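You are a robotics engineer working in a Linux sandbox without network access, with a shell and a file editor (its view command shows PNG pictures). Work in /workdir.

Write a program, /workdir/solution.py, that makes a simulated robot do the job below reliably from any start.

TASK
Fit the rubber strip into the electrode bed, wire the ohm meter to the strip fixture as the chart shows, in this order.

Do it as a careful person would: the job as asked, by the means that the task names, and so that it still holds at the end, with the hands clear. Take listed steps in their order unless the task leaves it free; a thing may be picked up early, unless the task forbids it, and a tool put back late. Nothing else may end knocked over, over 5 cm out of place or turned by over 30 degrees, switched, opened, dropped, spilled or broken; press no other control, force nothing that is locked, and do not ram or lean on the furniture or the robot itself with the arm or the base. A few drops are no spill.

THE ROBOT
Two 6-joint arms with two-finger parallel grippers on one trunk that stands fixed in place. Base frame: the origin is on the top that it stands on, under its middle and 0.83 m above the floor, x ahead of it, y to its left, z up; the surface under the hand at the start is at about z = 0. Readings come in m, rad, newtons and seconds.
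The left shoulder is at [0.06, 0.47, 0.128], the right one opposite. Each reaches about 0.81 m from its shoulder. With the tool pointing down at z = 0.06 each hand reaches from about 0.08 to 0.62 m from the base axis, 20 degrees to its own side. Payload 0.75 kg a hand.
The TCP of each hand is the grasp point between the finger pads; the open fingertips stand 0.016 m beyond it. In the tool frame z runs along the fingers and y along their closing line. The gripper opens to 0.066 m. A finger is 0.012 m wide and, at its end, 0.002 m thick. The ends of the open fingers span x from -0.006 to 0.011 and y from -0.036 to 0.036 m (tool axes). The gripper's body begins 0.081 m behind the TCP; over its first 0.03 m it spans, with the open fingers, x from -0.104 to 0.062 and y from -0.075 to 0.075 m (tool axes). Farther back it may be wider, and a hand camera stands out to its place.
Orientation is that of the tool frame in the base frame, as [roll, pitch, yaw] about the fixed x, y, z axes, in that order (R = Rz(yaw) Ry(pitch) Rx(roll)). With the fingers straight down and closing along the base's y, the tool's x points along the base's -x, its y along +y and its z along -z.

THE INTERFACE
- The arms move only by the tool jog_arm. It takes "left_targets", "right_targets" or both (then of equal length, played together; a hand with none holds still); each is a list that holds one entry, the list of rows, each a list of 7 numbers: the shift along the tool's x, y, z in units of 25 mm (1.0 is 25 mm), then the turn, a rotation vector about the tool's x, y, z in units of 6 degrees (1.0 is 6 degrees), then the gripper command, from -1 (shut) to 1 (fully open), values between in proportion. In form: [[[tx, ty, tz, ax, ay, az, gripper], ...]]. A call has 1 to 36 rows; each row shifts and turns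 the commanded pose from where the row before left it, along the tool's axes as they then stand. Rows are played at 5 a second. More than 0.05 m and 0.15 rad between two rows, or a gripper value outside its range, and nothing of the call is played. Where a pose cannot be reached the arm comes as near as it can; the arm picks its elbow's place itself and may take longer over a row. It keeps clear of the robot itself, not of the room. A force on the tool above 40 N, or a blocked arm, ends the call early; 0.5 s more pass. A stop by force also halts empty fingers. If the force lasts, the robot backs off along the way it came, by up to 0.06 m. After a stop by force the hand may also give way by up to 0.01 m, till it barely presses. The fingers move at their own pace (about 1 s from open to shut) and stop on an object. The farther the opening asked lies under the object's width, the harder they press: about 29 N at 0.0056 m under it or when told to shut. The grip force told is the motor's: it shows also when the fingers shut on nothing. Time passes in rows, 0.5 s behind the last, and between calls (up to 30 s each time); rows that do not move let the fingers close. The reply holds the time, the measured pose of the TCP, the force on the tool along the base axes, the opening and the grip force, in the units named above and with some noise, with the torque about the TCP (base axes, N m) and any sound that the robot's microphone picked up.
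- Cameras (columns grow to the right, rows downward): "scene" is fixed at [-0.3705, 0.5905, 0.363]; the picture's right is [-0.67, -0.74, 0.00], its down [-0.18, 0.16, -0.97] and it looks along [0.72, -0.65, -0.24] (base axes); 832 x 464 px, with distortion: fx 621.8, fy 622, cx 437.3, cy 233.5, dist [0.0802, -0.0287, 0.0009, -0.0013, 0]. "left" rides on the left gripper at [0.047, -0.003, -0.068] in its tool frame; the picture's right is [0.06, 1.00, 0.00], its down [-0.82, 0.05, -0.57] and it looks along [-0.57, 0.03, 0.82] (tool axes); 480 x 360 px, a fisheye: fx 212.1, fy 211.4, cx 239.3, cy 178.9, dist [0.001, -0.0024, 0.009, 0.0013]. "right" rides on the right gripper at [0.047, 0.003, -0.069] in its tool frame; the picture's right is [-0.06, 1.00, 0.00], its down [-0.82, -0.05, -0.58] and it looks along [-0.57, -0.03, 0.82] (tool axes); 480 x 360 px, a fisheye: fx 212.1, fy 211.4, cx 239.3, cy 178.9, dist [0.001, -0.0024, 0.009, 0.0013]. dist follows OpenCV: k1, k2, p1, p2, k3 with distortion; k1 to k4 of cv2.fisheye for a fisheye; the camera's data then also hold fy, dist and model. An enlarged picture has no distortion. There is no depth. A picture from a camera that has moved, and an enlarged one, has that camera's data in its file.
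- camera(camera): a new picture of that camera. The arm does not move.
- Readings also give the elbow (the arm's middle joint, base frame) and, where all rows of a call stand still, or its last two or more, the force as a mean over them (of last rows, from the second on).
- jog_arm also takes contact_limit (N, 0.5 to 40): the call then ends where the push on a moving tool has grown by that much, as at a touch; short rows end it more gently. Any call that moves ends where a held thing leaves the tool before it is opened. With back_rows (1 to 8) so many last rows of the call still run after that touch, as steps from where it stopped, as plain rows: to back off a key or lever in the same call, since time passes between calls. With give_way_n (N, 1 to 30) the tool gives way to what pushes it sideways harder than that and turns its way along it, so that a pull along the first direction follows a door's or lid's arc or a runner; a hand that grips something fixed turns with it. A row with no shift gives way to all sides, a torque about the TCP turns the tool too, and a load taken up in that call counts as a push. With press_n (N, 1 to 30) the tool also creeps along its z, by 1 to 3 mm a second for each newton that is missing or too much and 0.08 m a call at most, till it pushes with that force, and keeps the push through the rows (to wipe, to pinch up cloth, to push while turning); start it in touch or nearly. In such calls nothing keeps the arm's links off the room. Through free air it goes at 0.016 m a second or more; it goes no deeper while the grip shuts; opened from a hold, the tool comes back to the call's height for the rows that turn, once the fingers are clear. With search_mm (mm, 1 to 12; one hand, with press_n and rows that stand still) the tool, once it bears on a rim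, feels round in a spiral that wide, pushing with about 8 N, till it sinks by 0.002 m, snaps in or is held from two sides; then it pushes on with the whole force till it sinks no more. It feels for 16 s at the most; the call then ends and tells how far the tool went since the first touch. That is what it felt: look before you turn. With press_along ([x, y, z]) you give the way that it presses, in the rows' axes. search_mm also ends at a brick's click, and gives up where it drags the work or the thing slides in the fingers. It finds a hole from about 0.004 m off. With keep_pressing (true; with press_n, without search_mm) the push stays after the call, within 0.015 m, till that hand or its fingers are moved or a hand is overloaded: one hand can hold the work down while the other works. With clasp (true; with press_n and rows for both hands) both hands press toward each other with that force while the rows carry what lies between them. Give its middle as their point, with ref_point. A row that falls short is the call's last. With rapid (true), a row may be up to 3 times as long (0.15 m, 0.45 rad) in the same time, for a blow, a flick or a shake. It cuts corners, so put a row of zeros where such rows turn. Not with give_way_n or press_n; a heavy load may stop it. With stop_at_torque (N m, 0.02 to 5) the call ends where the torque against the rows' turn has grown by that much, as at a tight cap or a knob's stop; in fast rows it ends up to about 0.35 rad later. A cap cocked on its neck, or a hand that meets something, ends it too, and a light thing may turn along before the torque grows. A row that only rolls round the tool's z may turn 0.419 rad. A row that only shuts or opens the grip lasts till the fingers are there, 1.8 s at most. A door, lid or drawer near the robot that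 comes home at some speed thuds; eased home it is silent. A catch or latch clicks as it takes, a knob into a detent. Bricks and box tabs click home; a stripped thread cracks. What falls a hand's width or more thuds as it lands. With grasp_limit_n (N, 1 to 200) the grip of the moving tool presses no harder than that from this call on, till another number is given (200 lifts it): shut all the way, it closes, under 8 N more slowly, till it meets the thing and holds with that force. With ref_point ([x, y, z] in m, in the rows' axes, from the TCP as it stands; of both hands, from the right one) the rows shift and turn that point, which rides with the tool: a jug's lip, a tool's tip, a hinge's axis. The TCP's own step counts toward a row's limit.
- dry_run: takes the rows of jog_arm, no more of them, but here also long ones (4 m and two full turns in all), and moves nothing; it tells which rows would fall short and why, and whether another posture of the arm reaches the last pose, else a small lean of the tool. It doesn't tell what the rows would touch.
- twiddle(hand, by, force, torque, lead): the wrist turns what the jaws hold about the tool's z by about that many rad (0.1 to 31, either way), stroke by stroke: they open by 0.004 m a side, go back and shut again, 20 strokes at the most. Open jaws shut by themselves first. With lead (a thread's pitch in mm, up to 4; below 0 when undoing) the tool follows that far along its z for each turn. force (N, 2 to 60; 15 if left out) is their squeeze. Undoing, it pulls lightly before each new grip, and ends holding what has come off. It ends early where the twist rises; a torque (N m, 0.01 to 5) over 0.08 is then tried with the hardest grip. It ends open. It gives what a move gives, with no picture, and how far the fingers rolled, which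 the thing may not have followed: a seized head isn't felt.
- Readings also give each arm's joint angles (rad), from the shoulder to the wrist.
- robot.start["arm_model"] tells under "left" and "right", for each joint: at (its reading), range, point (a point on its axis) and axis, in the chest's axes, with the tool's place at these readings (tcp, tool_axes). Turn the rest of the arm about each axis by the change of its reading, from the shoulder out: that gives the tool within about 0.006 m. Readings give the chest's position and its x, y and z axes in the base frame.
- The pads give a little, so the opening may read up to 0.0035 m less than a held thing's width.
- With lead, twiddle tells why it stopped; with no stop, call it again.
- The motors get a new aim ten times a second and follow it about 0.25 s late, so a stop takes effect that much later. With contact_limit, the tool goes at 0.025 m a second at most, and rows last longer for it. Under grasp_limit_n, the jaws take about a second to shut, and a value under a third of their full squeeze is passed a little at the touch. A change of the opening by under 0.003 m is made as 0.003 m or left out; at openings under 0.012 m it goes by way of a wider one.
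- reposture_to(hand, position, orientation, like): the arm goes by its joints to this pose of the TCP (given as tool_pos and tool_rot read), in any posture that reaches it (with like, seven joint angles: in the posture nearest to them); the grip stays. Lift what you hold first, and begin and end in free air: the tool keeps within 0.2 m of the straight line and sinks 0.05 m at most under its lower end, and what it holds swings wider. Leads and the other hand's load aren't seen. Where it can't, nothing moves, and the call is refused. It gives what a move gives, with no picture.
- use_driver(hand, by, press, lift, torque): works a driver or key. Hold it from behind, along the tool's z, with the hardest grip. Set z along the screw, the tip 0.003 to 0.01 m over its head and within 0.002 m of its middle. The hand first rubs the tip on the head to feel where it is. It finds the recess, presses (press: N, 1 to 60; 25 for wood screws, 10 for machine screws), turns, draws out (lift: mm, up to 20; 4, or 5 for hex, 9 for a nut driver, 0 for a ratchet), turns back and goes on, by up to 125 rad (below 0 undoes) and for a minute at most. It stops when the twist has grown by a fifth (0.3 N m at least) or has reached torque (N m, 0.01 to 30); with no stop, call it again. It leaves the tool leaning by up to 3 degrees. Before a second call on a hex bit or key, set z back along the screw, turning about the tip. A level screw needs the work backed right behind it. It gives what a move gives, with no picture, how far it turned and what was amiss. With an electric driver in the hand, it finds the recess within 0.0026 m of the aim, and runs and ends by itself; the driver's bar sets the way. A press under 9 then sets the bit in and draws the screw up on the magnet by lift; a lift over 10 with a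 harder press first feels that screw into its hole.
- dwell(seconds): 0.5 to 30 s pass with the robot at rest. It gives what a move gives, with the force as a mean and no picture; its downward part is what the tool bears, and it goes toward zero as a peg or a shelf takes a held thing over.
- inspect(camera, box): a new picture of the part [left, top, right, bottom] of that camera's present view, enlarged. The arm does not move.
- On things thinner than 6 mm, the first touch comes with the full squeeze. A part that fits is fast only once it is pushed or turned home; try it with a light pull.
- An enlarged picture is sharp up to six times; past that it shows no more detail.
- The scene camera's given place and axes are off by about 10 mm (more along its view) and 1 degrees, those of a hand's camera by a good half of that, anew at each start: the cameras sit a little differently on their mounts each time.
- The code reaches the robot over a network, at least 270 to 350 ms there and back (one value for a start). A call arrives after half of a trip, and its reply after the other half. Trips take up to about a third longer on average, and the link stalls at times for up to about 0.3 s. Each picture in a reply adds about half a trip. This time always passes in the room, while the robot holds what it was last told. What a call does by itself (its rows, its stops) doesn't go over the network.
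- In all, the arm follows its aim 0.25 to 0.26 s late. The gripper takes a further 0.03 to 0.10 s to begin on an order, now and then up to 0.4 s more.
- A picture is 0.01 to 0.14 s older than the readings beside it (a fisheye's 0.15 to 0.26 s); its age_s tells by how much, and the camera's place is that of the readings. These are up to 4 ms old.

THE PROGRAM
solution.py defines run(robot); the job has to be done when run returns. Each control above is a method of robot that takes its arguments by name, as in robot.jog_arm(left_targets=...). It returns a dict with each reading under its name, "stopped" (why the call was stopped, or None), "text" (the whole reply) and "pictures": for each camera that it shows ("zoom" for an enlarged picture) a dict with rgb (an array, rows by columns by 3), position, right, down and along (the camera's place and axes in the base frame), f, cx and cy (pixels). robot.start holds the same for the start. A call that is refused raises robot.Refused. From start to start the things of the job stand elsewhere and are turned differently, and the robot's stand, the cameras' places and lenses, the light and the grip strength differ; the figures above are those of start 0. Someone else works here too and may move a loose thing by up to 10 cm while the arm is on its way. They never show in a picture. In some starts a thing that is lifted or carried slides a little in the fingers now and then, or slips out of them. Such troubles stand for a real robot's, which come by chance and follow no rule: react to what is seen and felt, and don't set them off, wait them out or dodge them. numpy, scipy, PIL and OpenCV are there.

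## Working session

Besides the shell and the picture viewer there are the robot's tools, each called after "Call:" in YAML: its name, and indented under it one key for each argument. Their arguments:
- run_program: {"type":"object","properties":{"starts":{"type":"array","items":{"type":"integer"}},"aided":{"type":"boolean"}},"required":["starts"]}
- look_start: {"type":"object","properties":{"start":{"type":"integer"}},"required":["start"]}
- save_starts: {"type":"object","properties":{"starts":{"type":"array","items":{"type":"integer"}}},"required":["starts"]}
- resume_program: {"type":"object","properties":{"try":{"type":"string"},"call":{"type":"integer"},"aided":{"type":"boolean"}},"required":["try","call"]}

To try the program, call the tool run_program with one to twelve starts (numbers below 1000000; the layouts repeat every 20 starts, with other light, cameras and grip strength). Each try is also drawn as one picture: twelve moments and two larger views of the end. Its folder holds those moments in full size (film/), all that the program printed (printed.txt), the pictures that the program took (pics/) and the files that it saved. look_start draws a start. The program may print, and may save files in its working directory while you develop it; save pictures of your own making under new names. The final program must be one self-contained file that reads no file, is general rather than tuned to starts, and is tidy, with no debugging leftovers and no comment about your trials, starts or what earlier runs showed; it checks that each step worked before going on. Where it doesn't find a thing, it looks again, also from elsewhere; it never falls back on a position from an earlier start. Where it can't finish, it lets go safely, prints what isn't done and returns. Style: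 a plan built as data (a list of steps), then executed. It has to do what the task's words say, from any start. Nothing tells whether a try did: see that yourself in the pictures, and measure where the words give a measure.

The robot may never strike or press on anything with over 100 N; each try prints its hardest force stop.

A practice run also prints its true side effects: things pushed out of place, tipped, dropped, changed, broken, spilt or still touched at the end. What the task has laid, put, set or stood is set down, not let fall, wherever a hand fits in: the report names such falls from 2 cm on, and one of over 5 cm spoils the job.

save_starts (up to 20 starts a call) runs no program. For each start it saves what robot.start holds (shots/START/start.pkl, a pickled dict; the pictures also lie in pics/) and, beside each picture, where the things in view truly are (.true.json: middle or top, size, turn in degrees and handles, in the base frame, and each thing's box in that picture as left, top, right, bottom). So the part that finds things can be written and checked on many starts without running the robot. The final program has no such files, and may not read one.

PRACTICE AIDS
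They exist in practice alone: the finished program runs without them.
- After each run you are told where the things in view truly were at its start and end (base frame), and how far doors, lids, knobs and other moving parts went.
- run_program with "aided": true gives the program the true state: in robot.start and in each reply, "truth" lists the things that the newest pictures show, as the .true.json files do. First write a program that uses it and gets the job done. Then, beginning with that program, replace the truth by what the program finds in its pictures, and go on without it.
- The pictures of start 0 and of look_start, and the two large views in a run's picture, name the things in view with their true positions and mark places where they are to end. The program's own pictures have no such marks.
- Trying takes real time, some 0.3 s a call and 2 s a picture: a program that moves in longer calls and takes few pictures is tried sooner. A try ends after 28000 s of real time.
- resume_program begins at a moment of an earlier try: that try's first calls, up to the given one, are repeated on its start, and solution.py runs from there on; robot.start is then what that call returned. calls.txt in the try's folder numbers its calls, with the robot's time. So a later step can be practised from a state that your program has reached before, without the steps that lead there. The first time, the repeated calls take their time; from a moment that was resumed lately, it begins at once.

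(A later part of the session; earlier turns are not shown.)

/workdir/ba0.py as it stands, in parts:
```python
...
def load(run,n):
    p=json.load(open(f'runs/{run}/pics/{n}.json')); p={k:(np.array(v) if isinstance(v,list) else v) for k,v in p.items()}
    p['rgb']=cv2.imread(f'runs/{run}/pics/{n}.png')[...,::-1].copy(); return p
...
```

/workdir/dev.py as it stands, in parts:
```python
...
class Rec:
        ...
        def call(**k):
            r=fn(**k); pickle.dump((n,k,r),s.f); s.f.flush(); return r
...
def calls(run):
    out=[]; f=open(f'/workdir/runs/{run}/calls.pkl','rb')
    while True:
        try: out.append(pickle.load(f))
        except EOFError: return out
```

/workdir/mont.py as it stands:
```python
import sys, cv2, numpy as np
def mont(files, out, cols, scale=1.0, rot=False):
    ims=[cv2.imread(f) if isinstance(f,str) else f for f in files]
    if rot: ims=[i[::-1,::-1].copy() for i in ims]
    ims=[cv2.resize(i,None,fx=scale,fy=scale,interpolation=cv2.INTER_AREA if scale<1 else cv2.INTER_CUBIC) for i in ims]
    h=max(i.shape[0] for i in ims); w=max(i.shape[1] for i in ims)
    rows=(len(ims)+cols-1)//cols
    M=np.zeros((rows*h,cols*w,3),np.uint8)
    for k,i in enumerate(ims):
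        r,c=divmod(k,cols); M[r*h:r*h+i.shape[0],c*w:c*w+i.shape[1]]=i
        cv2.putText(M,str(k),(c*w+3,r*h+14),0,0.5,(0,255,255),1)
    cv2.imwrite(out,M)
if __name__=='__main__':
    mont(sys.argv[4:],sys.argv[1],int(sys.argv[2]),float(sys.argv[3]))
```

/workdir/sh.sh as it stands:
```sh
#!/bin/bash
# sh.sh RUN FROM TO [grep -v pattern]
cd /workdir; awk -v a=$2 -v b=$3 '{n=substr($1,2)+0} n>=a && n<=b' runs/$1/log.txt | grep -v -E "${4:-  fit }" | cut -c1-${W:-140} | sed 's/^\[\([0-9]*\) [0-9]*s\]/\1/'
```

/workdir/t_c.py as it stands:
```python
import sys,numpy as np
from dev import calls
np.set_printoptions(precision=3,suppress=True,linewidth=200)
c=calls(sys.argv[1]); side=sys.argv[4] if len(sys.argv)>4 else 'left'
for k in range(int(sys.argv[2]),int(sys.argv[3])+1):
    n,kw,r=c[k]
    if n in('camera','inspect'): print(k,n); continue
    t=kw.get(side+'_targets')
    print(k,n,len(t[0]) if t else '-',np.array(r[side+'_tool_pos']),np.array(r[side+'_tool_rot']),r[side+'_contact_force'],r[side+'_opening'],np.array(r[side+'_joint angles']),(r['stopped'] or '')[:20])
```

View /workdir/v/a.png

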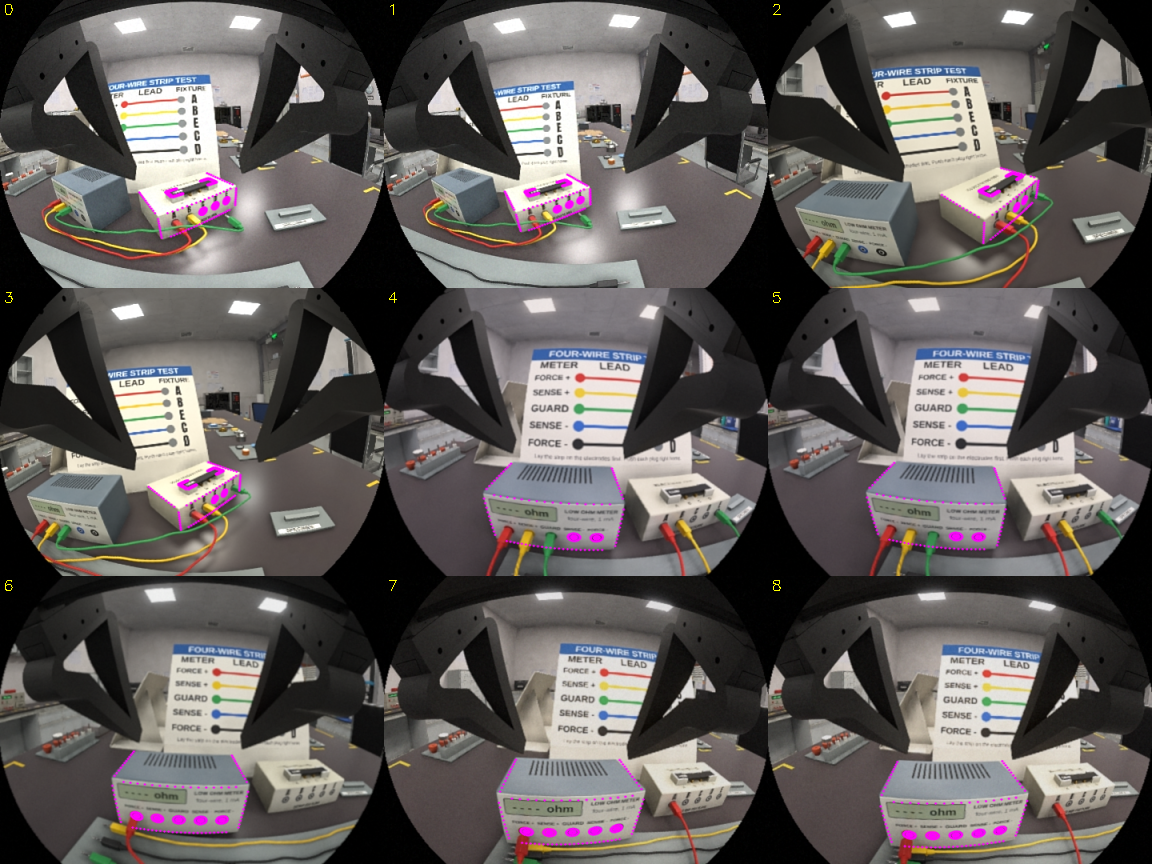

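```bash
cd /workdir; cat > pc.py <<'E'
"""pc.py RUN OUT COLS SCALE call... : montage of pictures of recorded calls (hand pictures turned upright)"""
import sys,cv2,numpy as np
from dev import calls
from mont import mont
c=calls(sys.argv[1]); ims=[]
for k in sys.argv[5:]:
    for n,p in c[int(k)][2]['pictures'].items():
        im=p['rgb'][...,::-1]; ims.append(np.ascontiguousarray(im if n=='scene' else im[::-1,::-1]))
mont(ims,sys.argv[2],int(sys.argv[3]),float(sys.argv[4]))
E
python3 pc.py 026_start109 v/a.png 2 1.0 92 95 101 106
```

```text
(no output)
```

View /workdir/v/a.png

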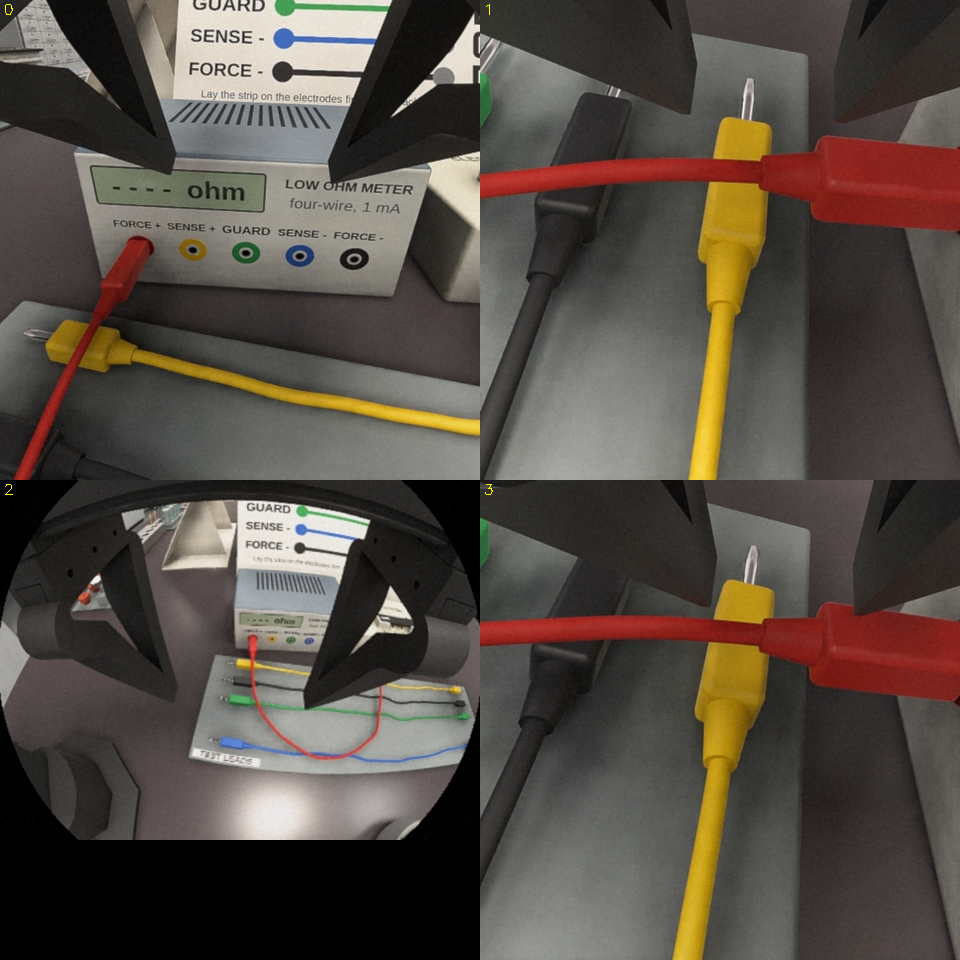

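```bash
cd /workdir; ls shots | head -30 | tr '\n' ' '; ls shots/0 shots/0/pics; python3 - <<'E'
import json,glob
for f in sorted(glob.glob('/workdir/shots/9/pics/*.true.json')):
    d=json.load(open(f)); print(f); 
    for t in (d if isinstance(d,list) else d.get('things',d)): print('  ',t)
E
```

```text
0 1 10 11 12 13 14 15 16 17 18 19 2 3 4 5 6 7 8 9 shots/0:
pics
start.pkl

shots/0/pics:
000_left.json
000_left.png
000_left.true.json
000_right.json
000_right.png
000_right.true.json
000_scene.json
000_scene.png
000_scene.true.json
/workdir/shots/9/pics/000_left.true.json
   {'name': 'rubber strip', 'centre': [0.407, -0.245, 0.019], 'size': [0.1, 0.02, 0.006], 'yaw': -102.0, 'tilt': 0, 'foot_top_z': [0.016, 0.022], 'box': [45, 124, 80, 147]}
   {'name': 'electrode bed', 'top': [0.387, -0.06, 0.067], 'size': [0.102, 0.022], 'yaw': -90.0}
   {'name': 'blue lead', 'centre': [0.159, 0.014, 0.011], 'corners': [[0.181, 0.224, 0.014], [0.181, 0.224, 0.014], [0.136, -0.197, 0.014], [0.136, -0.197, 0.014]], 'top_z': 0.014, 'box': [34, -33, 280, 45]}
   {'name': 'blue plug', 'centre': [0.184, 0.251, 0.014], 'size': [0.012, 0.012, 0.058], 'yaw': -6.0, 'tilt': 90, 'foot_top_z': [0.008, 0.02], 'box': [277, -7, 317, 8]}
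   {'name': 'blue plug', 'centre': [0.133, -0.224, 0.014], 'size': [0.012, 0.012, 0.058], 'yaw': -6.0, 'tilt': 90, 'foot_top_z': [0.008, 0.02], 'box': [26, 3, 54, 27]}
   {'name': 'red lead', 'centre': [0.191, 0.01, 0.011], 'corners': [[0.213, 0.221, 0.014], [0.213, 0.221, 0.014], [0.168, -0.201, 0.014], [0.168, -0.201, 0.014]], 'top_z': 0.014, 'box': [38, -16, 276, 59]}
   {'name': 'red plug', 'centre': [0.216, 0.248, 0.014], 'size': [0.012, 0.012, 0.058], 'yaw': -6.0, 'tilt': 90, 'foot_top_z': [0.008, 0.02], 'box': [275, 12, 313, 26]}
   {'name': 'red plug', 'centre': [0.165, -0.227, 0.014], 'size': [0.012, 0.012, 0.058], 'yaw': -6.0, 'tilt': 90, 'foot_top_z': [0.008, 0.02], 'box': [29, 20, 54, 41]}
   {'name': 'green lead', 'centre': [0.222, 0.007, 0.011], 'corners': [[0.245, 0.218, 0.014], [0.245, 0.218, 0.014], [0.2, -0.204, 0.014], [0.2, -0.204, 0.014]], 'top_z': 0.014, 'box': [41, 3, 273, 74]}
   {'name': 'green plug', 'centre': [0.248, 0.244, 0.014], 'size': [0.012, 0.012, 0.058], 'yaw': -6.0, 'tilt': 90, 'foot_top_z': [0.008, 0.02], 'box': [272, 32, 309, 44]}
   {'name': 'green plug', 'centre': [0.197, -0.231, 0.014], 'size': [0.012, 0.012, 0.058], 'yaw': -6.0, 'tilt': 90, 'foot_top_z': [0.008, 0.02], 'box': [31, 36, 55, 55]}
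   {'name': 'black lead', 'centre': [0.254, 0.003, 0.011], 'corners': [[0.277, 0.214, 0.014], [0.277, 0.214, 0.014], [0.232, -0.207, 0.014], [0.232, -0.207, 0.014]], 'top_z': 0.014, 'box': [45, 21, 269, 87]}
   {'name': 'black plug', 'centre': [0.28, 0.241, 0.014], 'size': [0.012, 0.012, 0.058], 'yaw': -6.0, 'tilt': 90, 'foot_top_z': [0.008, 0.02], 'box': [268, 51, 304, 62]}
   {'name': 'black plug', 'centre': [0.229, -0.234, 0.014], 'size': [0.012, 0.012, 0.058], 'yaw': -6.0, 'tilt': 90, 'foot_top_z': [0.008, 0.02], 'box': [34, 52, 56, 69]}
   {'name': 'yellow lead', 'centre': [0.286, 0.0, 0.011], 'corners': [[0.309, 0.211, 0.014], [0.309, 0.211, 0.014], [0.264, -0.211, 0.014], [0.264, -0.211, 0.014]], 'top_z': 0.014, 'box': [48, 41, 266, 101]}
   {'name': 'yellow plug', 'centre': [0.311, 0.238, 0.014], 'size': [0.012, 0.012, 0.058], 'yaw': -6.0, 'tilt': 90, 'foot_top_z': [0.008, 0.02], 'box': [266, 70, 301, 81]}
/workdir/shots/9/pics/000_right.true.json
   {'name': 'rubber strip', 'centre': [0.407, -0.245, 0.019], 'size': [0.1, 0.02, 0.006], 'yaw': -102.0, 'tilt': 0, 'foot_top_z': [0.016, 0.022], 'box': [131, 117, 192, 143]}
   {'name': 'electrode bed', 'top': [0.387, -0.06, 0.067], 'size': [0.102, 0.022], 'yaw': -90.0}
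   {'name': 'blue lead', 'centre': [0.159, 0.014, 0.011], 'corners': [[0.181, 0.224, 0.014], [0.181, 0.224, 0.014], [0.136, -0.197, 0.014], [0.136, -0.197, 0.014]], 'top_z': 0.014, 'box': [170, -50, 448, 16]}
   {'name': 'blue plug', 'centre': [0.184, 0.251, 0.014], 'size': [0.012, 0.012, 0.058], 'yaw': -6.0, 'tilt': 90, 'foot_top_z': [0.008, 0.02], 'box': [441, 7, 452, 22]}
   {'name': 'blue plug', 'centre': [0.133, -0.224, 0.014], 'size': [0.012, 0.012, 0.058], 'yaw': -6.0, 'tilt': 90, 'foot_top_z': [0.008, 0.02], 'box': [133, -55, 179, -35]}
   {'name': 'red lead', 'centre': [0.191, 0.01, 0.011], 'corners': [[0.213, 0.221, 0.014], [0.213, 0.221, 0.014], [0.168, -0.201, 0.014], [0.168, -0.201, 0.014]], 'top_z': 0.014, 'box': [170, -30, 443, 31]}
   {'name': 'red plug', 'centre': [0.216, 0.248, 0.014], 'size': [0.012, 0.012, 0.058], 'yaw': -6.0, 'tilt': 90, 'foot_top_z': [0.008, 0.02], 'box': [437, 23, 461, 45]}
   {'name': 'red plug', 'centre': [0.165, -0.227, 0.014], 'size': [0.012, 0.012, 0.058], 'yaw': -6.0, 'tilt': 90, 'foot_top_z': [0.008, 0.02], 'box': [132, -35, 177, -15]}
   {'name': 'green lead', 'centre': [0.222, 0.007, 0.011], 'corners': [[0.245, 0.218, 0.014], [0.245, 0.218, 0.014], [0.2, -0.204, 0.014], [0.2, -0.204, 0.014]], 'top_z': 0.014, 'box': [168, -9, 440, 49]}
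   {'name': 'green plug', 'centre': [0.248, 0.244, 0.014], 'size': [0.012, 0.012, 0.058], 'yaw': -6.0, 'tilt': 90, 'foot_top_z': [0.008, 0.02], 'box': [435, 41, 460, 62]}
   {'name': 'green plug', 'centre': [0.197, -0.231, 0.014], 'size': [0.012, 0.012, 0.058], 'yaw': -6.0, 'tilt': 90, 'foot_top_z': [0.008, 0.02], 'box': [132, -15, 175, 4]}
   {'name': 'black lead', 'centre': [0.254, 0.003, 0.011], 'corners': [[0.277, 0.214, 0.014], [0.277, 0.214, 0.014], [0.232, -0.207, 0.014], [0.232, -0.207, 0.014]], 'top_z': 0.014, 'box': [167, 11, 436, 66]}
   {'name': 'black plug', 'centre': [0.28, 0.241, 0.014], 'size': [0.012, 0.012, 0.058], 'yaw': -6.0, 'tilt': 90, 'foot_top_z': [0.008, 0.02], 'box': [432, 59, 455, 78]}
   {'name': 'black plug', 'centre': [0.229, -0.234, 0.014], 'size': [0.012, 0.012, 0.058], 'yaw': -6.0, 'tilt': 90, 'foot_top_z': [0.008, 0.02], 'box': [132, 7, 174, 24]}
   {'name': 'yellow lead', 'centre': [0.286, 0.0, 0.011], 'corners': [[0.309, 0.211, 0.014], [0.309, 0.211, 0.014], [0.264, -0.211, 0.014], [0.264, -0.211, 0.014]], 'top_z': 0.014, 'box': [167, 33, 432, 83]}
   {'name': 'yellow plug', 'centre': [0.311, 0.238, 0.014], 'size': [0.012, 0.012, 0.058], 'yaw': -6.0, 'tilt': 90, 'foot_top_z': [0.008, 0.02], 'box': [428, 77, 450, 93]}
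/workdir/shots/9/pics/000_scene.true.json
   {'name': 'rubber strip', 'centre': [0.407, -0.245, 0.019], 'size': [0.1, 0.02, 0.006], 'yaw': -102.0, 'tilt': 0, 'foot_top_z': [0.016, 0.022], 'box': [472, 198, 513, 217]}
   {'name': 'electrode bed', 'top': [0.387, -0.06, 0.067], 'size': [0.102, 0.022], 'yaw': -90.0}
   {'name': 'blue lead', 'centre': [0.159, 0.014, 0.011], 'corners': [[0.181, 0.224, 0.014], [0.181, 0.224, 0.014], [0.136, -0.197, 0.014], [0.136, -0.197, 0.014]], 'top_z': 0.014, 'box': [397, 277, 587, 397]}
   {'name': 'blue plug', 'centre': [0.184, 0.251, 0.014], 'size': [0.012, 0.012, 0.058], 'yaw': -6.0, 'tilt': 90, 'foot_top_z': [0.008, 0.02], 'box': [364, 393, 399, 418]}
   {'name': 'blue plug', 'centre': [0.133, -0.224, 0.014], 'size': [0.012, 0.012, 0.058], 'yaw': -6.0, 'tilt': 90, 'foot_top_z': [0.008, 0.02], 'box': [584, 265, 605, 280]}
   {'name': 'red lead', 'centre': [0.191, 0.01, 0.011], 'corners': [[0.213, 0.221, 0.014], [0.213, 0.221, 0.014], [0.168, -0.201, 0.014], [0.168, -0.201, 0.014]], 'top_z': 0.014, 'box': [386, 268, 573, 382]}
   {'name': 'red plug', 'centre': [0.216, 0.248, 0.014], 'size': [0.012, 0.012, 0.058], 'yaw': -6.0, 'tilt': 90, 'foot_top_z': [0.008, 0.02], 'box': [351, 379, 387, 403]}
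   {'name': 'red plug', 'centre': [0.165, -0.227, 0.014], 'size': [0.012, 0.012, 0.058], 'yaw': -6.0, 'tilt': 90, 'foot_top_z': [0.008, 0.02], 'box': [571, 257, 592, 271]}
   {'name': 'green lead', 'centre': [0.222, 0.007, 0.011], 'corners': [[0.245, 0.218, 0.014], [0.245, 0.218, 0.014], [0.2, -0.204, 0.014], [0.2, -0.204, 0.014]], 'top_z': 0.014, 'box': [374, 260, 560, 369]}
   {'name': 'green plug', 'centre': [0.248, 0.244, 0.014], 'size': [0.012, 0.012, 0.058], 'yaw': -6.0, 'tilt': 90, 'foot_top_z': [0.008, 0.02], 'box': [341, 366, 375, 388]}
   {'name': 'green plug', 'centre': [0.197, -0.231, 0.014], 'size': [0.012, 0.012, 0.058], 'yaw': -6.0, 'tilt': 90, 'foot_top_z': [0.008, 0.02], 'box': [557, 249, 579, 263]}
   {'name': 'black lead', 'centre': [0.254, 0.003, 0.011], 'corners': [[0.277, 0.214, 0.014], [0.277, 0.214, 0.014], [0.232, -0.207, 0.014], [0.232, -0.207, 0.014]], 'top_z': 0.014, 'box': [363, 252, 547, 357]}
   {'name': 'black plug', 'centre': [0.28, 0.241, 0.014], 'size': [0.012, 0.012, 0.058], 'yaw': -6.0, 'tilt': 90, 'foot_top_z': [0.008, 0.02], 'box': [330, 354, 364, 375]}
   {'name': 'black plug', 'centre': [0.229, -0.234, 0.014], 'size': [0.012, 0.012, 0.058], 'yaw': -6.0, 'tilt': 90, 'foot_top_z': [0.008, 0.02], 'box': [545, 242, 566, 255]}
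   {'name': 'yellow lead', 'centre': [0.286, 0.0, 0.011], 'corners': [[0.309, 0.211, 0.014], [0.309, 0.211, 0.014], [0.264, -0.211, 0.014], [0.264, -0.211, 0.014]], 'top_z': 0.014, 'box': [353, 244, 536, 344]}
   {'name': 'yellow plug', 'centre': [0.311, 0.238, 0.014], 'size': [0.012, 0.012, 0.058], 'yaw': -6.0, 'tilt': 90, 'foot_top_z': [0.008, 0.02], 'box': [320, 342, 354, 362]}
```

```bash
cd /workdir; python3 - <<'E'
import json,glob
for s in range(20):
    T={}
    for f in sorted(glob.glob(f'/workdir/shots/{s}/pics/*.true.json')):
        d=json.load(open(f))
        for t in (d if isinstance(d,list) else d.get('things',d)):
            c=t.get('centre',t.get('top'))
            if 'plug' in t['name']: T[(t['name'][:3],c[1]>0)]=(c,t['yaw'])
            if 'bed' in t['name']: bed=c
    front=bed[0]-.036
    L=sorted([(v[0][0],k[0],v[0][1]) for k,v in T.items() if k[1]],reverse=True); R=sorted([(v[0][0],k[0],v[0][1]) for k,v in T.items() if not k[1]],reverse=True)
    print(s,'front %.3f'%front,'fix y %.2f'%bed[1],'meter y %.2f'%(bed[1]+.22),'yaw',list(T.values())[0][1],' '.join(l[1] for l in L),'| L gap %.3f y %.3f'%(front-L[0][0],L[0][2]),'x_last %.3f'%L[-1][0],'| R gap %.3f y %.3f'%(front-R[0][0],R[0][2]),'x_last %.3f'%R[-1][0])
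E
```

```text
0 front 0.351 fix y -0.06 meter y 0.16 yaw -5.0 yel bla gre red blu | L gap 0.059 y 0.294 x_last 0.165 | R gap 0.128 y -0.180 x_last 0.127
1 front 0.301 fix y -0.11 meter y 0.11 yaw -5.0 yel bla gre red blu | L gap 0.040 y 0.304 x_last 0.133 | R gap 0.110 y -0.169 x_last 0.095
2 front 0.351 fix y -0.11 meter y 0.11 yaw 8.0 yel bla gre red blu | L gap 0.115 y 0.276 x_last 0.110 | R gap 0.076 y -0.201 x_last 0.180
3 front 0.302 fix y -0.01 meter y 0.21 yaw -4.0 yel bla gre red blu | L gap 0.039 y 0.220 x_last 0.135 | R gap 0.101 y -0.255 x_last 0.105
4 front 0.351 fix y -0.06 meter y 0.16 yaw 4.0 yel bla gre red blu | L gap 0.075 y 0.214 x_last 0.148 | R gap 0.076 y -0.265 x_last 0.179
5 front 0.351 fix y -0.16 meter y 0.06 yaw -3.0 yel bla gre red blu | L gap 0.051 y 0.259 x_last 0.172 | R gap 0.110 y -0.217 x_last 0.146
6 front 0.351 fix y -0.16 meter y 0.06 yaw -2.0 yel bla gre red blu | L gap 0.070 y 0.251 x_last 0.153 | R gap 0.118 y -0.226 x_last 0.137
7 front 0.350 fix y -0.16 meter y 0.06 yaw 3.0 yel bla gre red blu | L gap 0.060 y 0.282 x_last 0.162 | R gap 0.071 y -0.197 x_last 0.183
8 front 0.351 fix y -0.06 meter y 0.16 yaw -4.0 yel bla gre red blu | L gap 0.066 y 0.291 x_last 0.157 | R gap 0.128 y -0.184 x_last 0.127
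9 front 0.351 fix y -0.06 meter y 0.16 yaw -6.0 yel bla gre red blu | L gap 0.040 y 0.238 x_last 0.184 | R gap 0.122 y -0.234 x_last 0.133
10 front 0.351 fix y -0.06 meter y 0.16 yaw 3.0 yel bla gre red blu | L gap 0.086 y 0.303 x_last 0.138 | R gap 0.096 y -0.176 x_last 0.159
11 front 0.301 fix y -0.06 meter y 0.16 yaw -2.0 yel bla gre red blu | L gap 0.062 y 0.202 x_last 0.111 | R gap 0.115 y -0.274 x_last 0.090
12 front 0.351 fix y -0.06 meter y 0.16 yaw 6.0 yel bla gre red blu | L gap 0.095 y 0.251 x_last 0.129 | R gap 0.077 y -0.228 x_last 0.178
13 front 0.301 fix y -0.11 meter y 0.11 yaw -1.0 yel bla gre red blu | L gap 0.070 y 0.294 x_last 0.103 | R gap 0.107 y -0.184 x_last 0.098
14 front 0.301 fix y -0.01 meter y 0.21 yaw 2.0 yel bla gre red blu | L gap 0.064 y 0.238 x_last 0.109 | R gap 0.082 y -0.241 x_last 0.123
15 front 0.349 fix y -0.06 meter y 0.16 yaw -7.0 yel bla gre red blu | L gap 0.056 y 0.267 x_last 0.166 | R gap 0.149 y -0.203 x_last 0.105
16 front 0.301 fix y -0.11 meter y 0.11 yaw 0.0 yel bla gre red blu | L gap 0.054 y 0.315 x_last 0.119 | R gap 0.083 y -0.163 x_last 0.122
17 front 0.351 fix y -0.12 meter y 0.10 yaw 3.0 yel bla gre red blu | L gap 0.093 y 0.235 x_last 0.130 | R gap 0.100 y -0.244 x_last 0.155
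18 front 0.351 fix y -0.16 meter y 0.06 yaw 5.0 yel bla gre red blu | L gap 0.091 y 0.198 x_last 0.132 | R gap 0.082 y -0.281 x_last 0.174
19 front 0.301 fix y 0.04 meter y 0.26 yaw -4.0 yel bla gre red blu | L gap 0.047 y 0.306 x_last 0.126 | R gap 0.113 y -0.169 x_last 0.092
```

```bash
cd /workdir; python3 pc.py 026_start119 v/a.png 3 0.9 145 148 157 163 177 192; python3 t_c.py 026_start119 190 199
```

```text
190 inspect
191 jog_arm 19 [0.186 0.293 0.058] [-3.135  0.4   -2.15 ] [0.4, -0.6, 1.4] 0.0256 [ 1.243 -0.12   0.     2.381 -0.347  1.152  2.417] 
192 inspect
193 inspect
194 jog_arm 5 [0.182 0.3   0.036] [-3.14   0.401 -2.141] [-0.1, -0.4, 2.5] 0.0256 [ 1.244 -0.079  0.     2.435 -0.356  1.07   2.459] 
195 jog_arm 9 [0.182 0.299 0.029] [-3.14   0.4   -2.143] [-0.3, -0.1, 10.4] 0.0252 [ 1.246 -0.056  0.     2.44  -0.36   1.044  2.471] 
196 jog_arm - [0.182 0.299 0.029] [-3.138  0.4   -2.143] [0.1, 0.7, 13.4] 0.0252 [ 1.246 -0.056  0.     2.44  -0.361  1.042  2.471] 
197 jog_arm - [0.182 0.299 0.029] [-3.138  0.4   -2.143] [-0.5, 0.3, 13.7] 0.0254 [ 1.246 -0.056  0.     2.44  -0.361  1.042  2.471] 
198 jog_arm 4 [0.181 0.299 0.029] [-3.14   0.403 -2.148] [-1.7, 1.6, 12.0] 0.0108 [ 1.25  -0.056  0.     2.44  -0.363  1.045  2.471] 
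199 jog_arm 4 [0.18  0.3   0.054] [-3.138  0.398 -2.14 ] [-0.1, 0.2, -5.5] 0.0108 [ 1.25  -0.134  0.     2.414 -0.339  1.141  2.436] 
```

View /workdir/v/a.png

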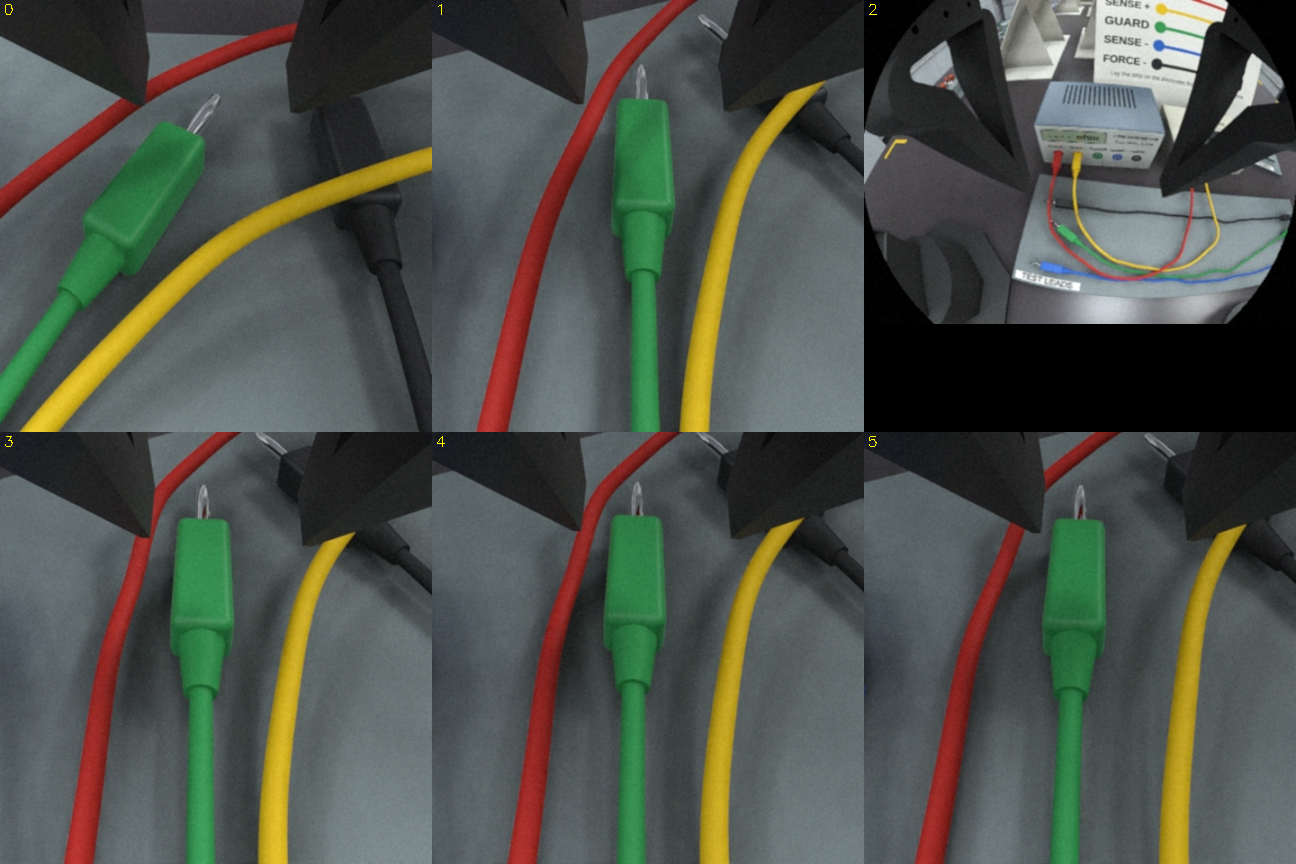

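```bash
cd /workdir; ./sh.sh 026_start103 160 252 'fit |home\? (red|yel|str)|!' 
```

```text
162   run_up left [-0.67 -0.37 -0.45] F [-3.3  3.1  1.1] right [-0.93 -0.52 -1.73] F [-2.2 -4.6  1. ]
165   run_up left [-0.83  0.24 -0.25] F [-2.4  2.3  1.4] right [-0.55  0.76 -0.01] F [-1.2 -5.7  0.4]
165 > push green plug for GUARD  -3.3   0.3  -0.2  -0.0  -0.1   0.1 J3 2.28 roll 0
166   F  0.0 goal  3.0 lean 0.00   2.8   0.2  -0.2  -0.0  -0.2   0.0 [-3.5  3.5  1.5]  
167   F  3.0 goal  4.5 lean 0.00   5.3   0.0   0.2  -0.2   0.3  -0.1 [-4.2  2.9 -0.5]  
168   JAB lean 0.25  16.1  -0.2  -1.4   0.2   0.5   0.6 [-8.7  0.   7.5]  
169   END green plug for GUARD jab.25 fast False F 14 depth 16.1
169 > push green plug for E  -2.6   1.8   0.1   0.1   0.1   0.1 J3 1.75 roll 0
170   F  0.0 goal  3.0 lean 0.00   2.9  -0.1  -0.1  -0.0   0.1   0.1 [-2.9 -5.2 -0.4]  
171   F  3.0 goal  4.5 lean 0.00   5.8   0.2  -0.7   0.1   0.2  -0.1 [-4.1 -4.  -1.3]  
172   JAB lean 0.00  20.1   0.2  -1.0   0.1   0.3  -0.1 [-4.5  0.   1.8] snap 
173   END green plug for E jab0 fast True F 14 depth 20.1
173 > push green plug for GUARD  14.0  -0.0   0.0   0.0   0.0   0.0 J3 2.24 roll 0
174   F 10.0 goal 14.3 lean 0.70  14.1   0.0  -0.0  -0.0   0.1  -0.1 [-15.    4.4  11.7]  
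175   F 12.0 goal 14.4 lean 0.70  14.1   0.0  -0.1  -0.1   0.2  -0.0 [-15.8   2.   14.7]  
176   F 14.0 goal 14.4 lean 0.70  14.1   0.1  -0.1   0.0   0.4   0.0 [-18.8   5.5  14. ]  
177   F 16.0 goal 14.4 lean 0.70  14.1   0.1  -0.2  -0.0   0.4   0.1 [-20.6   2.7  14.2]  
178   F 18.0 goal 14.4 lean 0.70  14.1   0.1  -0.3  -0.0   0.4   0.0 [-23.1   4.8  17. ]  
179   F 20.0 goal 14.4 lean 0.70  14.1   0.1  -0.3  -0.0   0.4   0.0 [-23.6   2.7  19.5]  
180   F 22.0 goal 14.4 lean 0.70  14.2   0.1  -0.5  -0.1   0.5   0.1 [-26.3   2.3  21.4]  
181   F 24.0 goal 14.5 lean 0.70  14.2   0.4  -0.6  -0.2   0.5   0.4 [-30.5   4.7  22.9]  
182   END green plug for GUARD again-lean.7 fast False F 24 depth 14.4
182 > push green plug for GUARD  14.0  -0.0   0.0   0.0   0.0   0.0 J3 2.24 roll 0
183   F 10.0 goal 14.3 lean 0.30  13.9   0.2  -0.1  -0.1   0.3   0.0 [-19.4   7.1  14.8]  
184   F 12.0 goal 14.2 lean 0.30  14.0   0.2   0.0  -0.1   0.3   0.1 [-19.4   5.6  13.8]  
185   F 14.0 goal 14.3 lean 0.30  14.0   0.2  -0.0  -0.2   0.4   0.2 [-23.4   6.2  16.8]  
186   F 16.0 goal 14.3 lean 0.30  14.0   0.2  -0.0  -0.2   0.3   0.2 [-25.5   6.9  15.1]  
187   F 18.0 goal 14.3 lean 0.30  14.0   0.2  -0.0  -0.2   0.4   0.2 [-26.8   6.3  14.6]  
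188   F 20.0 goal 14.3 lean 0.30  14.0   0.2  -0.1  -0.3   0.4   0.2 [-25.8   4.8  13.9]  
189   F 22.0 goal 14.3 lean 0.30  14.0   0.2  -0.1  -0.2   0.4   0.1 [-28.5   3.8  15.3]  
190   F 24.0 goal 14.3 lean 0.30  14.4   0.3   0.2  -0.2   0.4   0.1 [-32.3   4.8  16. ]  
191   END green plug for GUARD again-lean.3 fast False F 24 depth 14.4
191 > push green plug for GUARD  14.0  -0.0   0.0   0.0   0.0   0.0 J3 2.23 roll 0
192   F 10.0 goal 14.3 lean 0.70  14.1   0.2   0.0  -0.1   0.2   0.0 [-18.6   7.8  16.7]  
193   F 12.0 goal 14.4 lean 0.70  14.0   0.1  -0.0  -0.0   0.2  -0.1 [-19.7   7.5  17.4]  
194   F 14.0 goal 14.3 lean 0.70  14.0   0.2  -0.2   0.0   0.3   0.1 [-21.6   7.   19.5]  
195   F 16.0 goal 14.3 lean 0.70  14.0   0.2  -0.2   0.0   0.3   0.1 [-23.5   6.1  19.1]  
196   F 18.0 goal 14.3 lean 0.70  14.1   0.2  -0.2   0.1   0.3   0.1 [-25.    5.5  20.9]  
197   F 20.0 goal 14.4 lean 0.70  14.1   0.2  -0.2  -0.0   0.3   0.1 [-26.4   3.1  21.1]  
198   F 22.0 goal 14.4 lean 0.70  14.1   0.3  -0.4  -0.1   0.4   0.2 [-28.8   5.   23.3]  
199   F 24.0 goal 14.4 lean 0.70  14.2   0.1  -0.6  -0.1   0.4   0.2 [ 1.7 -1.4  2.3]  : the force on the tool passed i
200   END green plug for GUARD again-lean.7 fast False F 24 depth 14.2
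200 > release green plug for GUARD green plug for E
203 > review left right
205   home? green plug for GUARD fast False -> False  -2.8  -0.0   0.0   0.0   0.0   0.0 [[0.288, 0.21, 0.032]]
206   home? green plug for E fast True -> True   0.8   0.0   0.0   0.0   0.0   0.0 [[0.293, -0.076, 0.032]]
208   home? green plug for GUARD fast False -> False  -1.8   0.0  -0.0   0.0   0.0   0.0 [[0.288, 0.21, 0.032]]
208 PRINT Starting over: not right home: green plug for GUARD
209 > advance_lead green plug for GUARD
210 > grasp green plug for GUARD
213   run_up left [ 0.99 -0.54  2.85] F [-0.2 -1.8  4.8]
214   run_up left [ 1.64 -0.99  1.16] F [ 0.9 -1.6  4.9]
215 > push green plug for GUARD  14.0  -0.0  -0.0   0.0   0.0   0.0 J3 2.24 roll 0
216   JAB lean 0.40  14.3   0.6  -1.2  -0.0   1.0   0.7 [-10.8   5.    9.9]  
217   END green plug for GUARD again-jab.4 fast False F 14 depth 14.3
217 > push green plug for GUARD  14.0  -0.0  -0.0   0.0   0.0   0.0 J3 2.23 roll 0
218   F 10.0 goal 14.3 lean 0.30  14.0   0.1  -0.2  -0.2   0.6   0.1 [-15.4   7.3  13.7]  
219   F 12.0 goal 14.3 lean 0.30  14.0   0.2  -0.3  -0.2   0.6   0.2 [-15.5   4.1  13.6]  
220   F 14.0 goal 14.3 lean 0.30  14.0   0.2  -0.3  -0.2   0.6   0.2 [-19.1   6.2  13.5]  
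221   F 16.0 goal 14.3 lean 0.30  14.1   0.5  -0.2  -0.2   0.5   0.6 [-21.    5.5  15.6]  
222   F 18.0 goal 14.4 lean 0.30  14.0   0.5  -0.2  -0.1   0.6   0.6 [-20.5   3.9  12.4]  
223   F 20.0 goal 14.3 lean 0.30  14.0   0.5  -0.2  -0.1   0.6   0.6 [-22.8   3.3  16.4]  
224   F 22.0 goal 14.3 lean 0.30  14.1   0.5  -0.2  -0.2   0.5   0.6 [-24.8   2.8  16.8]  
225   F 24.0 goal 14.4 lean 0.30  14.1   0.5  -0.3  -0.3   0.6   0.7 [-27.8   2.1  18. ]  
226   END green plug for GUARD again-lean.3 fast False F 24 depth 14.2
226 > push green plug for GUARD  14.0  -0.0  -0.0   0.0   0.0   0.0 J3 2.22 roll 0
227   F 10.0 goal 14.3 lean 0.70  14.0   0.1  -0.1  -0.1   0.2  -0.1 [-15.1   2.9  17.4]  
228   F 12.0 goal 14.3 lean 0.70  14.0   0.2  -0.3  -0.3   0.6   0.1 [-16.    4.1  15.7]  
229   F 14.0 goal 14.3 lean 0.70  14.0   0.2  -0.3  -0.3   0.6   0.1 [-17.7   4.   18.5]  
230   F 16.0 goal 14.3 lean 0.70  14.0   0.2  -0.3  -0.3   0.6   0.1 [-19.3   2.2  19.2]  
231   F 18.0 goal 14.3 lean 0.70  14.0   0.3  -0.5  -0.3   0.6   0.2 [-22.6   4.3  21.3]  
232   F 20.0 goal 14.3 lean 0.70  14.1   0.6  -0.0  -0.4   0.6   0.3 [-23.5   3.3  24.6]  
233   F 22.0 goal 14.4 lean 0.70  14.1   0.6  -0.1  -0.3   0.6   0.3 [-26.6   4.5  25.1]  
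234   F 24.0 goal 14.4 lean 0.70  14.2   0.4  -0.2  -0.3   0.5   0.4 [ 1.3 -3.   2.1]  : the force on the tool passed i
235   END green plug for GUARD again-lean.7 fast False F 24 depth 14.2
235 > release green plug for GUARD
238 > review left
240   home? green plug for GUARD fast False -> False  -3.0   0.0  -0.0   0.0   0.0   0.0 [[0.288, 0.21, 0.032]]
242   home? green plug for GUARD fast False -> False  -2.3   0.0   0.0   0.0   0.0   0.0 [[0.288, 0.21, 0.032]]
242 PRINT Starting over: not right home: green plug for GUARD
243 > advance_lead green plug for GUARD
243 > grasp green plug for GUARD
246   run_up left [ 2.1  -0.23  1.67] F [0.6 0.4 3.6]
247   run_up left [ 0.83 -0.42  1.07] F [ 1.3 -2.   4.4]
248 > push green plug for GUARD  14.0   0.0   0.0   0.0   0.0   0.0 J3 2.24 roll 0
249   JAB lean 0.40  14.6  -0.0  -1.5   0.2   1.1   0.6 [ 1.1 -1.8  2. ]  : the force on the tool passed i
250   END green plug for GUARD again-jab.4 fast False F 14 depth 14.6
250 > push green plug for GUARD  14.0   0.0   0.0   0.0   0.0   0.0 J3 2.23 roll 0
251   JAB lean 0.40  14.2   0.1  -0.6  -0.2   0.5   0.1 [-0.2 -1.9  2.8]  : the force on the tool passed i
252   END green plug for GUARD again-jab.4 fast False F 14 depth 14.3
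252 > push green plug for GUARD  14.0  -0.0   0.0   0.0   0.0   0.0 J3 2.22 roll 0
```

```bash
cd /workdir; ./sh.sh 026_start108 72 150 'fit |home\? (yel|str)|!' | head -100
```

```text
72   run_up right [2.07 1.12 1.2 ] F [-2.5 -6.8  0.5]
72 > push red plug for FORCE +  -0.3  -1.1  -0.0   0.0  -0.0  -0.1 J3 2.18 roll 0
73   F  0.0 goal  3.0 lean 0.00   2.9  -0.7   0.1  -0.0   0.2  -0.2 [-2.6  2.4 -1. ]  
74   F  3.0 goal  4.5 lean 0.00   4.4  -0.3  -0.2  -0.1   0.1  -0.1 [-5.3  2.2 -0.9]  
75   JAB lean 0.00  19.5  -0.2  -1.1   0.1   0.2   0.6 [-8.   1.6  8.1] snap 
76   END red plug for FORCE + jab0 fast True F 14 depth 19.5
76 > push red plug for A  -0.3   1.8   1.1   0.1   0.2  -0.2 J3 1.25 roll 0
77   F  0.0 goal  3.0 lean 0.00   1.3   1.6   1.1  -0.1   0.2   0.2 [-2.9 -4.   0.1]  
78   F  3.0 goal  4.5 lean 0.00   1.7   1.4   0.7   0.2   0.2  -0.2 [-4.   0.3  1.1]  
79   F  6.0 goal  4.5 lean 0.00   5.9   0.6   0.1   0.2  -0.4   0.4 [-2.9  6.7  4.3]  
80   F  0.0 goal  6.9 lean 0.00   4.2   0.5   0.2  -0.1   0.3   0.4 [-3.1 -7.3 -1.3]  
81   F  3.0 goal  7.4 lean 0.00   5.6   0.5   0.3   0.3  -0.1  -0.2 [-2.7  1.1  2.5]  
82   F  6.0 goal  8.9 lean 0.00   6.7   0.6   0.1  -0.0  -0.0   0.5 [-7.5 -2.7  0.4]  
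83   F  9.0 goal 10.0 lean 0.00   8.7   0.4   0.6   0.1  -0.1   0.4 [-7.5  1.  -3.4]  
84   F  9.0 goal 11.9 lean 0.00  12.3   0.7   0.4   0.2  -0.2   0.0 [-9.3 -2.9 -1.2]  
85   F 10.0 goal 13.0 lean 0.40  12.6   0.6   0.3   0.2  -0.2  -0.0 [-9.7  1.4  3.8]  
86   F 12.0 goal 13.0 lean 0.40  13.2   0.6   0.3   0.0  -0.2   0.1 [-12.6   0.9   6. ]  
87   F 14.0 goal 13.5 lean 0.40  13.4   0.6   0.2   0.1  -0.1   0.1 [-14.1   1.3   6.9]  
88   F 16.0 goal 13.7 lean 0.40  13.5  -0.1  -0.2  -0.0  -0.1  -0.0 [ 0.4 -2.2 -0.6]  ): the arm was blocked; the comm
89   F 18.0 goal 13.8 lean 0.40  14.2   0.2  -0.9  -0.4   0.3  -0.7 [-1.6 -3.3 -0.1]  ): the arm was blocked; the comm
90   F 20.0 goal 14.5 lean 0.40  14.3   0.2  -1.1  -0.1   0.2  -0.7 [-0.8 -4.1  2. ]  ): the arm was blocked; the comm
91   F 22.0 goal 14.6 lean 0.40  14.3   0.2  -1.0   0.8  -0.0  -0.5 [-1.9 -5.1  0.7]  ): the arm was blocked; the comm
92   F 24.0 goal 14.6 lean 0.40  14.3   0.1  -1.0   0.3   0.1  -0.3 [-0.8 -3.6  0.1]  ): the arm was blocked; the comm
93   END red plug for A lean.4/leak0 fast False F 24 depth 14.3
93 > push red plug for A  14.0   0.0   0.0   0.0   0.0   0.0 J3 1.24 roll 0
94   F 10.0 goal 14.3 lean 0.70  14.1   0.4  -0.1   0.0   0.2   0.1 [-11.7  -0.2  10.8]  
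95   F 12.0 goal 14.4 lean 0.70  14.2   0.6  -0.2   0.1   0.3  -0.0 [-14.5   1.1  13.6]  
96   F 14.0 goal 14.5 lean 0.70  14.1   0.7  -0.3   0.2   0.5  -0.0 [-16.3   1.2  14.2]  
97   F 16.0 goal 14.4 lean 0.70  14.2  -0.1  -0.7   0.3   0.5  -0.1 [-0.5 -3.6  2. ]  ): the arm was blocked; the comm
98   F 18.0 goal 14.5 lean 0.70  14.2  -0.0  -0.5   0.5   0.5  -0.0 [-0.9 -4.1  1. ]  ): the arm was blocked; the comm
99   F 20.0 goal 14.5 lean 0.70  14.2   0.0  -0.5   0.5   0.5  -0.1 [-1.6 -4.4  0.6]  ): the arm was blocked; the comm
100   F 22.0 goal 14.5 lean 0.70  14.2   0.1  -0.5   0.5   0.5  -0.0 [-1.3 -4.4  0.2]  ): the arm was blocked; the comm
101   F 24.0 goal 14.5 lean 0.70  14.5  -0.2  -0.9   0.3   0.5  -0.3 [-1.4 -4.4  1.9]  ): the arm was blocked; the comm
102   END red plug for A again-lean.7 fast False F 24 depth 14.5
102 > push red plug for A  14.0   0.0   0.0   0.0   0.0   0.0 J3 1.24 roll 0
103   F 10.0 goal 14.3 lean 0.70  14.0   0.8   0.2   0.2  -0.0   0.2 [-12.6  -1.7  13.4]  
104   F 12.0 goal 14.3 lean 0.70  14.0   0.8   0.2   0.5   0.1   0.1 [-12.3   3.6  13.3]  
105   F 14.0 goal 14.3 lean 0.70  14.0   1.0   0.1   0.6   0.2   0.0 [-15.4   4.7  16.8]  
106   F 16.0 goal 14.3 lean 0.70  14.0   0.3  -0.5   0.6   0.3  -0.0 [-1.8 -3.6  0.7]  ): the arm was blocked; the comm
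107   F 18.0 goal 14.3 lean 0.70  13.9   0.2  -0.6   0.2   0.5  -0.2 [-0.5 -2.3  0.3]  ): the arm was blocked; the comm
108   F 20.0 goal 14.2 lean 0.70  14.0   0.3  -0.9  -0.1   0.5  -0.4 [-1.3 -4.6  1.1]  ): the arm was blocked; the comm
109   F 22.0 goal 14.3 lean 0.70  14.0   0.3  -0.8   0.1   0.5  -0.1 [-0.1 -5.5 -0.6]  ): the arm was blocked; the comm
110   F 24.0 goal 14.3 lean 0.70  14.2   0.3  -0.8   0.1   0.4  -0.2 [-0.2 -5.1  0.6]  ): the arm was blocked; the comm
111   END red plug for A again-lean.7 fast False F 24 depth 14.0
111 > push red plug for A  14.0   0.0   0.0   0.0   0.0   0.0 J3 1.23 roll 0
112   JAB lean 0.40  14.0   0.1   0.0  -0.1   1.0  -0.0 [-8.2 -8.3 -0.5]  
113   END red plug for A again-jab.4 fast False F 14 depth 14.0
113 > release red plug for FORCE + red plug for A
116 > review left right
118   home? red plug for FORCE + fast True -> True  -0.1   0.0   0.0   0.0   0.0   0.0 [[0.342, 0.224, 0.032]]
119   home? red plug for A fast False -> False  -4.2  -0.0  -0.0   0.0   0.0   0.0 [[0.337, 0.004, 0.032]]
121   home? red plug for A fast False -> False  -4.2  -0.0  -0.0   0.0   0.0   0.0 [[0.337, 0.004, 0.032]]
121 PRINT Starting over: not right home: red plug for A
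122 > advance_lead red plug for A
123 > grasp red plug for A
126   run_up right [ 1.98 -0.52  1.3 ] F [-0.3 -0.2  2.5]
127   run_up right [-0.55 -0.55 -1.69] F [0.3 1.8 1.6]
128   run_up right [ 0.97 -0.32  1.84] F [0.6 0.5 3.6]
129 > push red plug for A  14.0   0.0   0.0   0.0   0.0   0.0 J3 1.23 roll 0
130   JAB lean 0.40  14.3   0.7  -0.9  -0.1   0.7   0.1 [-7.5 -3.5  2.2]  
131   END red plug for A again-jab.4 fast False F 14 depth 14.3
131 > push red plug for A  14.0   0.0   0.0   0.0   0.0   0.0 J3 1.22 roll 0
132   F 10.0 goal 14.3 lean 0.30  14.0   0.5  -0.0  -0.2   0.1  -0.2 [-13.9  -5.5   5.1]  
133   F 12.0 goal 14.3 lean 0.30  14.0   0.6  -0.0  -0.2   0.1  -0.2 [-14.7  -2.1   7.8]  
134   F 14.0 goal 14.3 lean 0.30  14.0   0.3  -0.1  -0.2   0.2  -0.3 [-15.2   0.9   8.1]  
135   F 16.0 goal 14.3 lean 0.30  14.0   0.4  -0.1  -0.3   0.3  -0.2 [-17.9   0.3   9.1]  
136   F 18.0 goal 14.3 lean 0.30  14.2  -0.3  -0.2  -0.3   0.3  -0.3 [-1.  -1.9 -0.6]  ): the arm was blocked; the comm
137   F 20.0 goal 14.5 lean 0.30  14.3  -0.4  -0.4   0.0   0.3  -1.1 [-1.1 -3.6  0.6]  ): the arm was blocked; the comm
138   F 22.0 goal 14.6 lean 0.30  14.3  -0.4  -0.5   0.1   0.2  -0.8 [-1.8 -5.   0.2]  ): the arm was blocked; the comm
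139   F 24.0 goal 14.6 lean 0.30  14.3  -0.4  -0.4   0.4   0.2  -0.7 [-1.2 -5.  -1.2]  ): the arm was blocked; the comm
140   END red plug for A again-lean.3 fast False F 24 depth 14.3
140 > push red plug for A  14.0   0.0   0.0   0.0   0.0   0.0 J3 1.22 roll 0
141   JAB lean 0.40  14.2   0.4  -0.4  -0.5   0.8  -0.1 [-6.  -0.5  8.1]  
142   END red plug for A again-jab.4 fast False F 14 depth 14.2
142 > release red plug for A
145 > review right
147   home? red plug for A fast False -> False  -4.2  -0.0  -0.0   0.0   0.0   0.0 [[0.337, 0.004, 0.032]]
149   home? red plug for A fast False -> False  -4.0  -0.0  -0.0   0.0   0.0   0.0 [[0.337, 0.004, 0.032]]
149 PRINT Starting over: not right home: red plug for A
150 > advance_lead red plug for A
150 > grasp red plug for A
```

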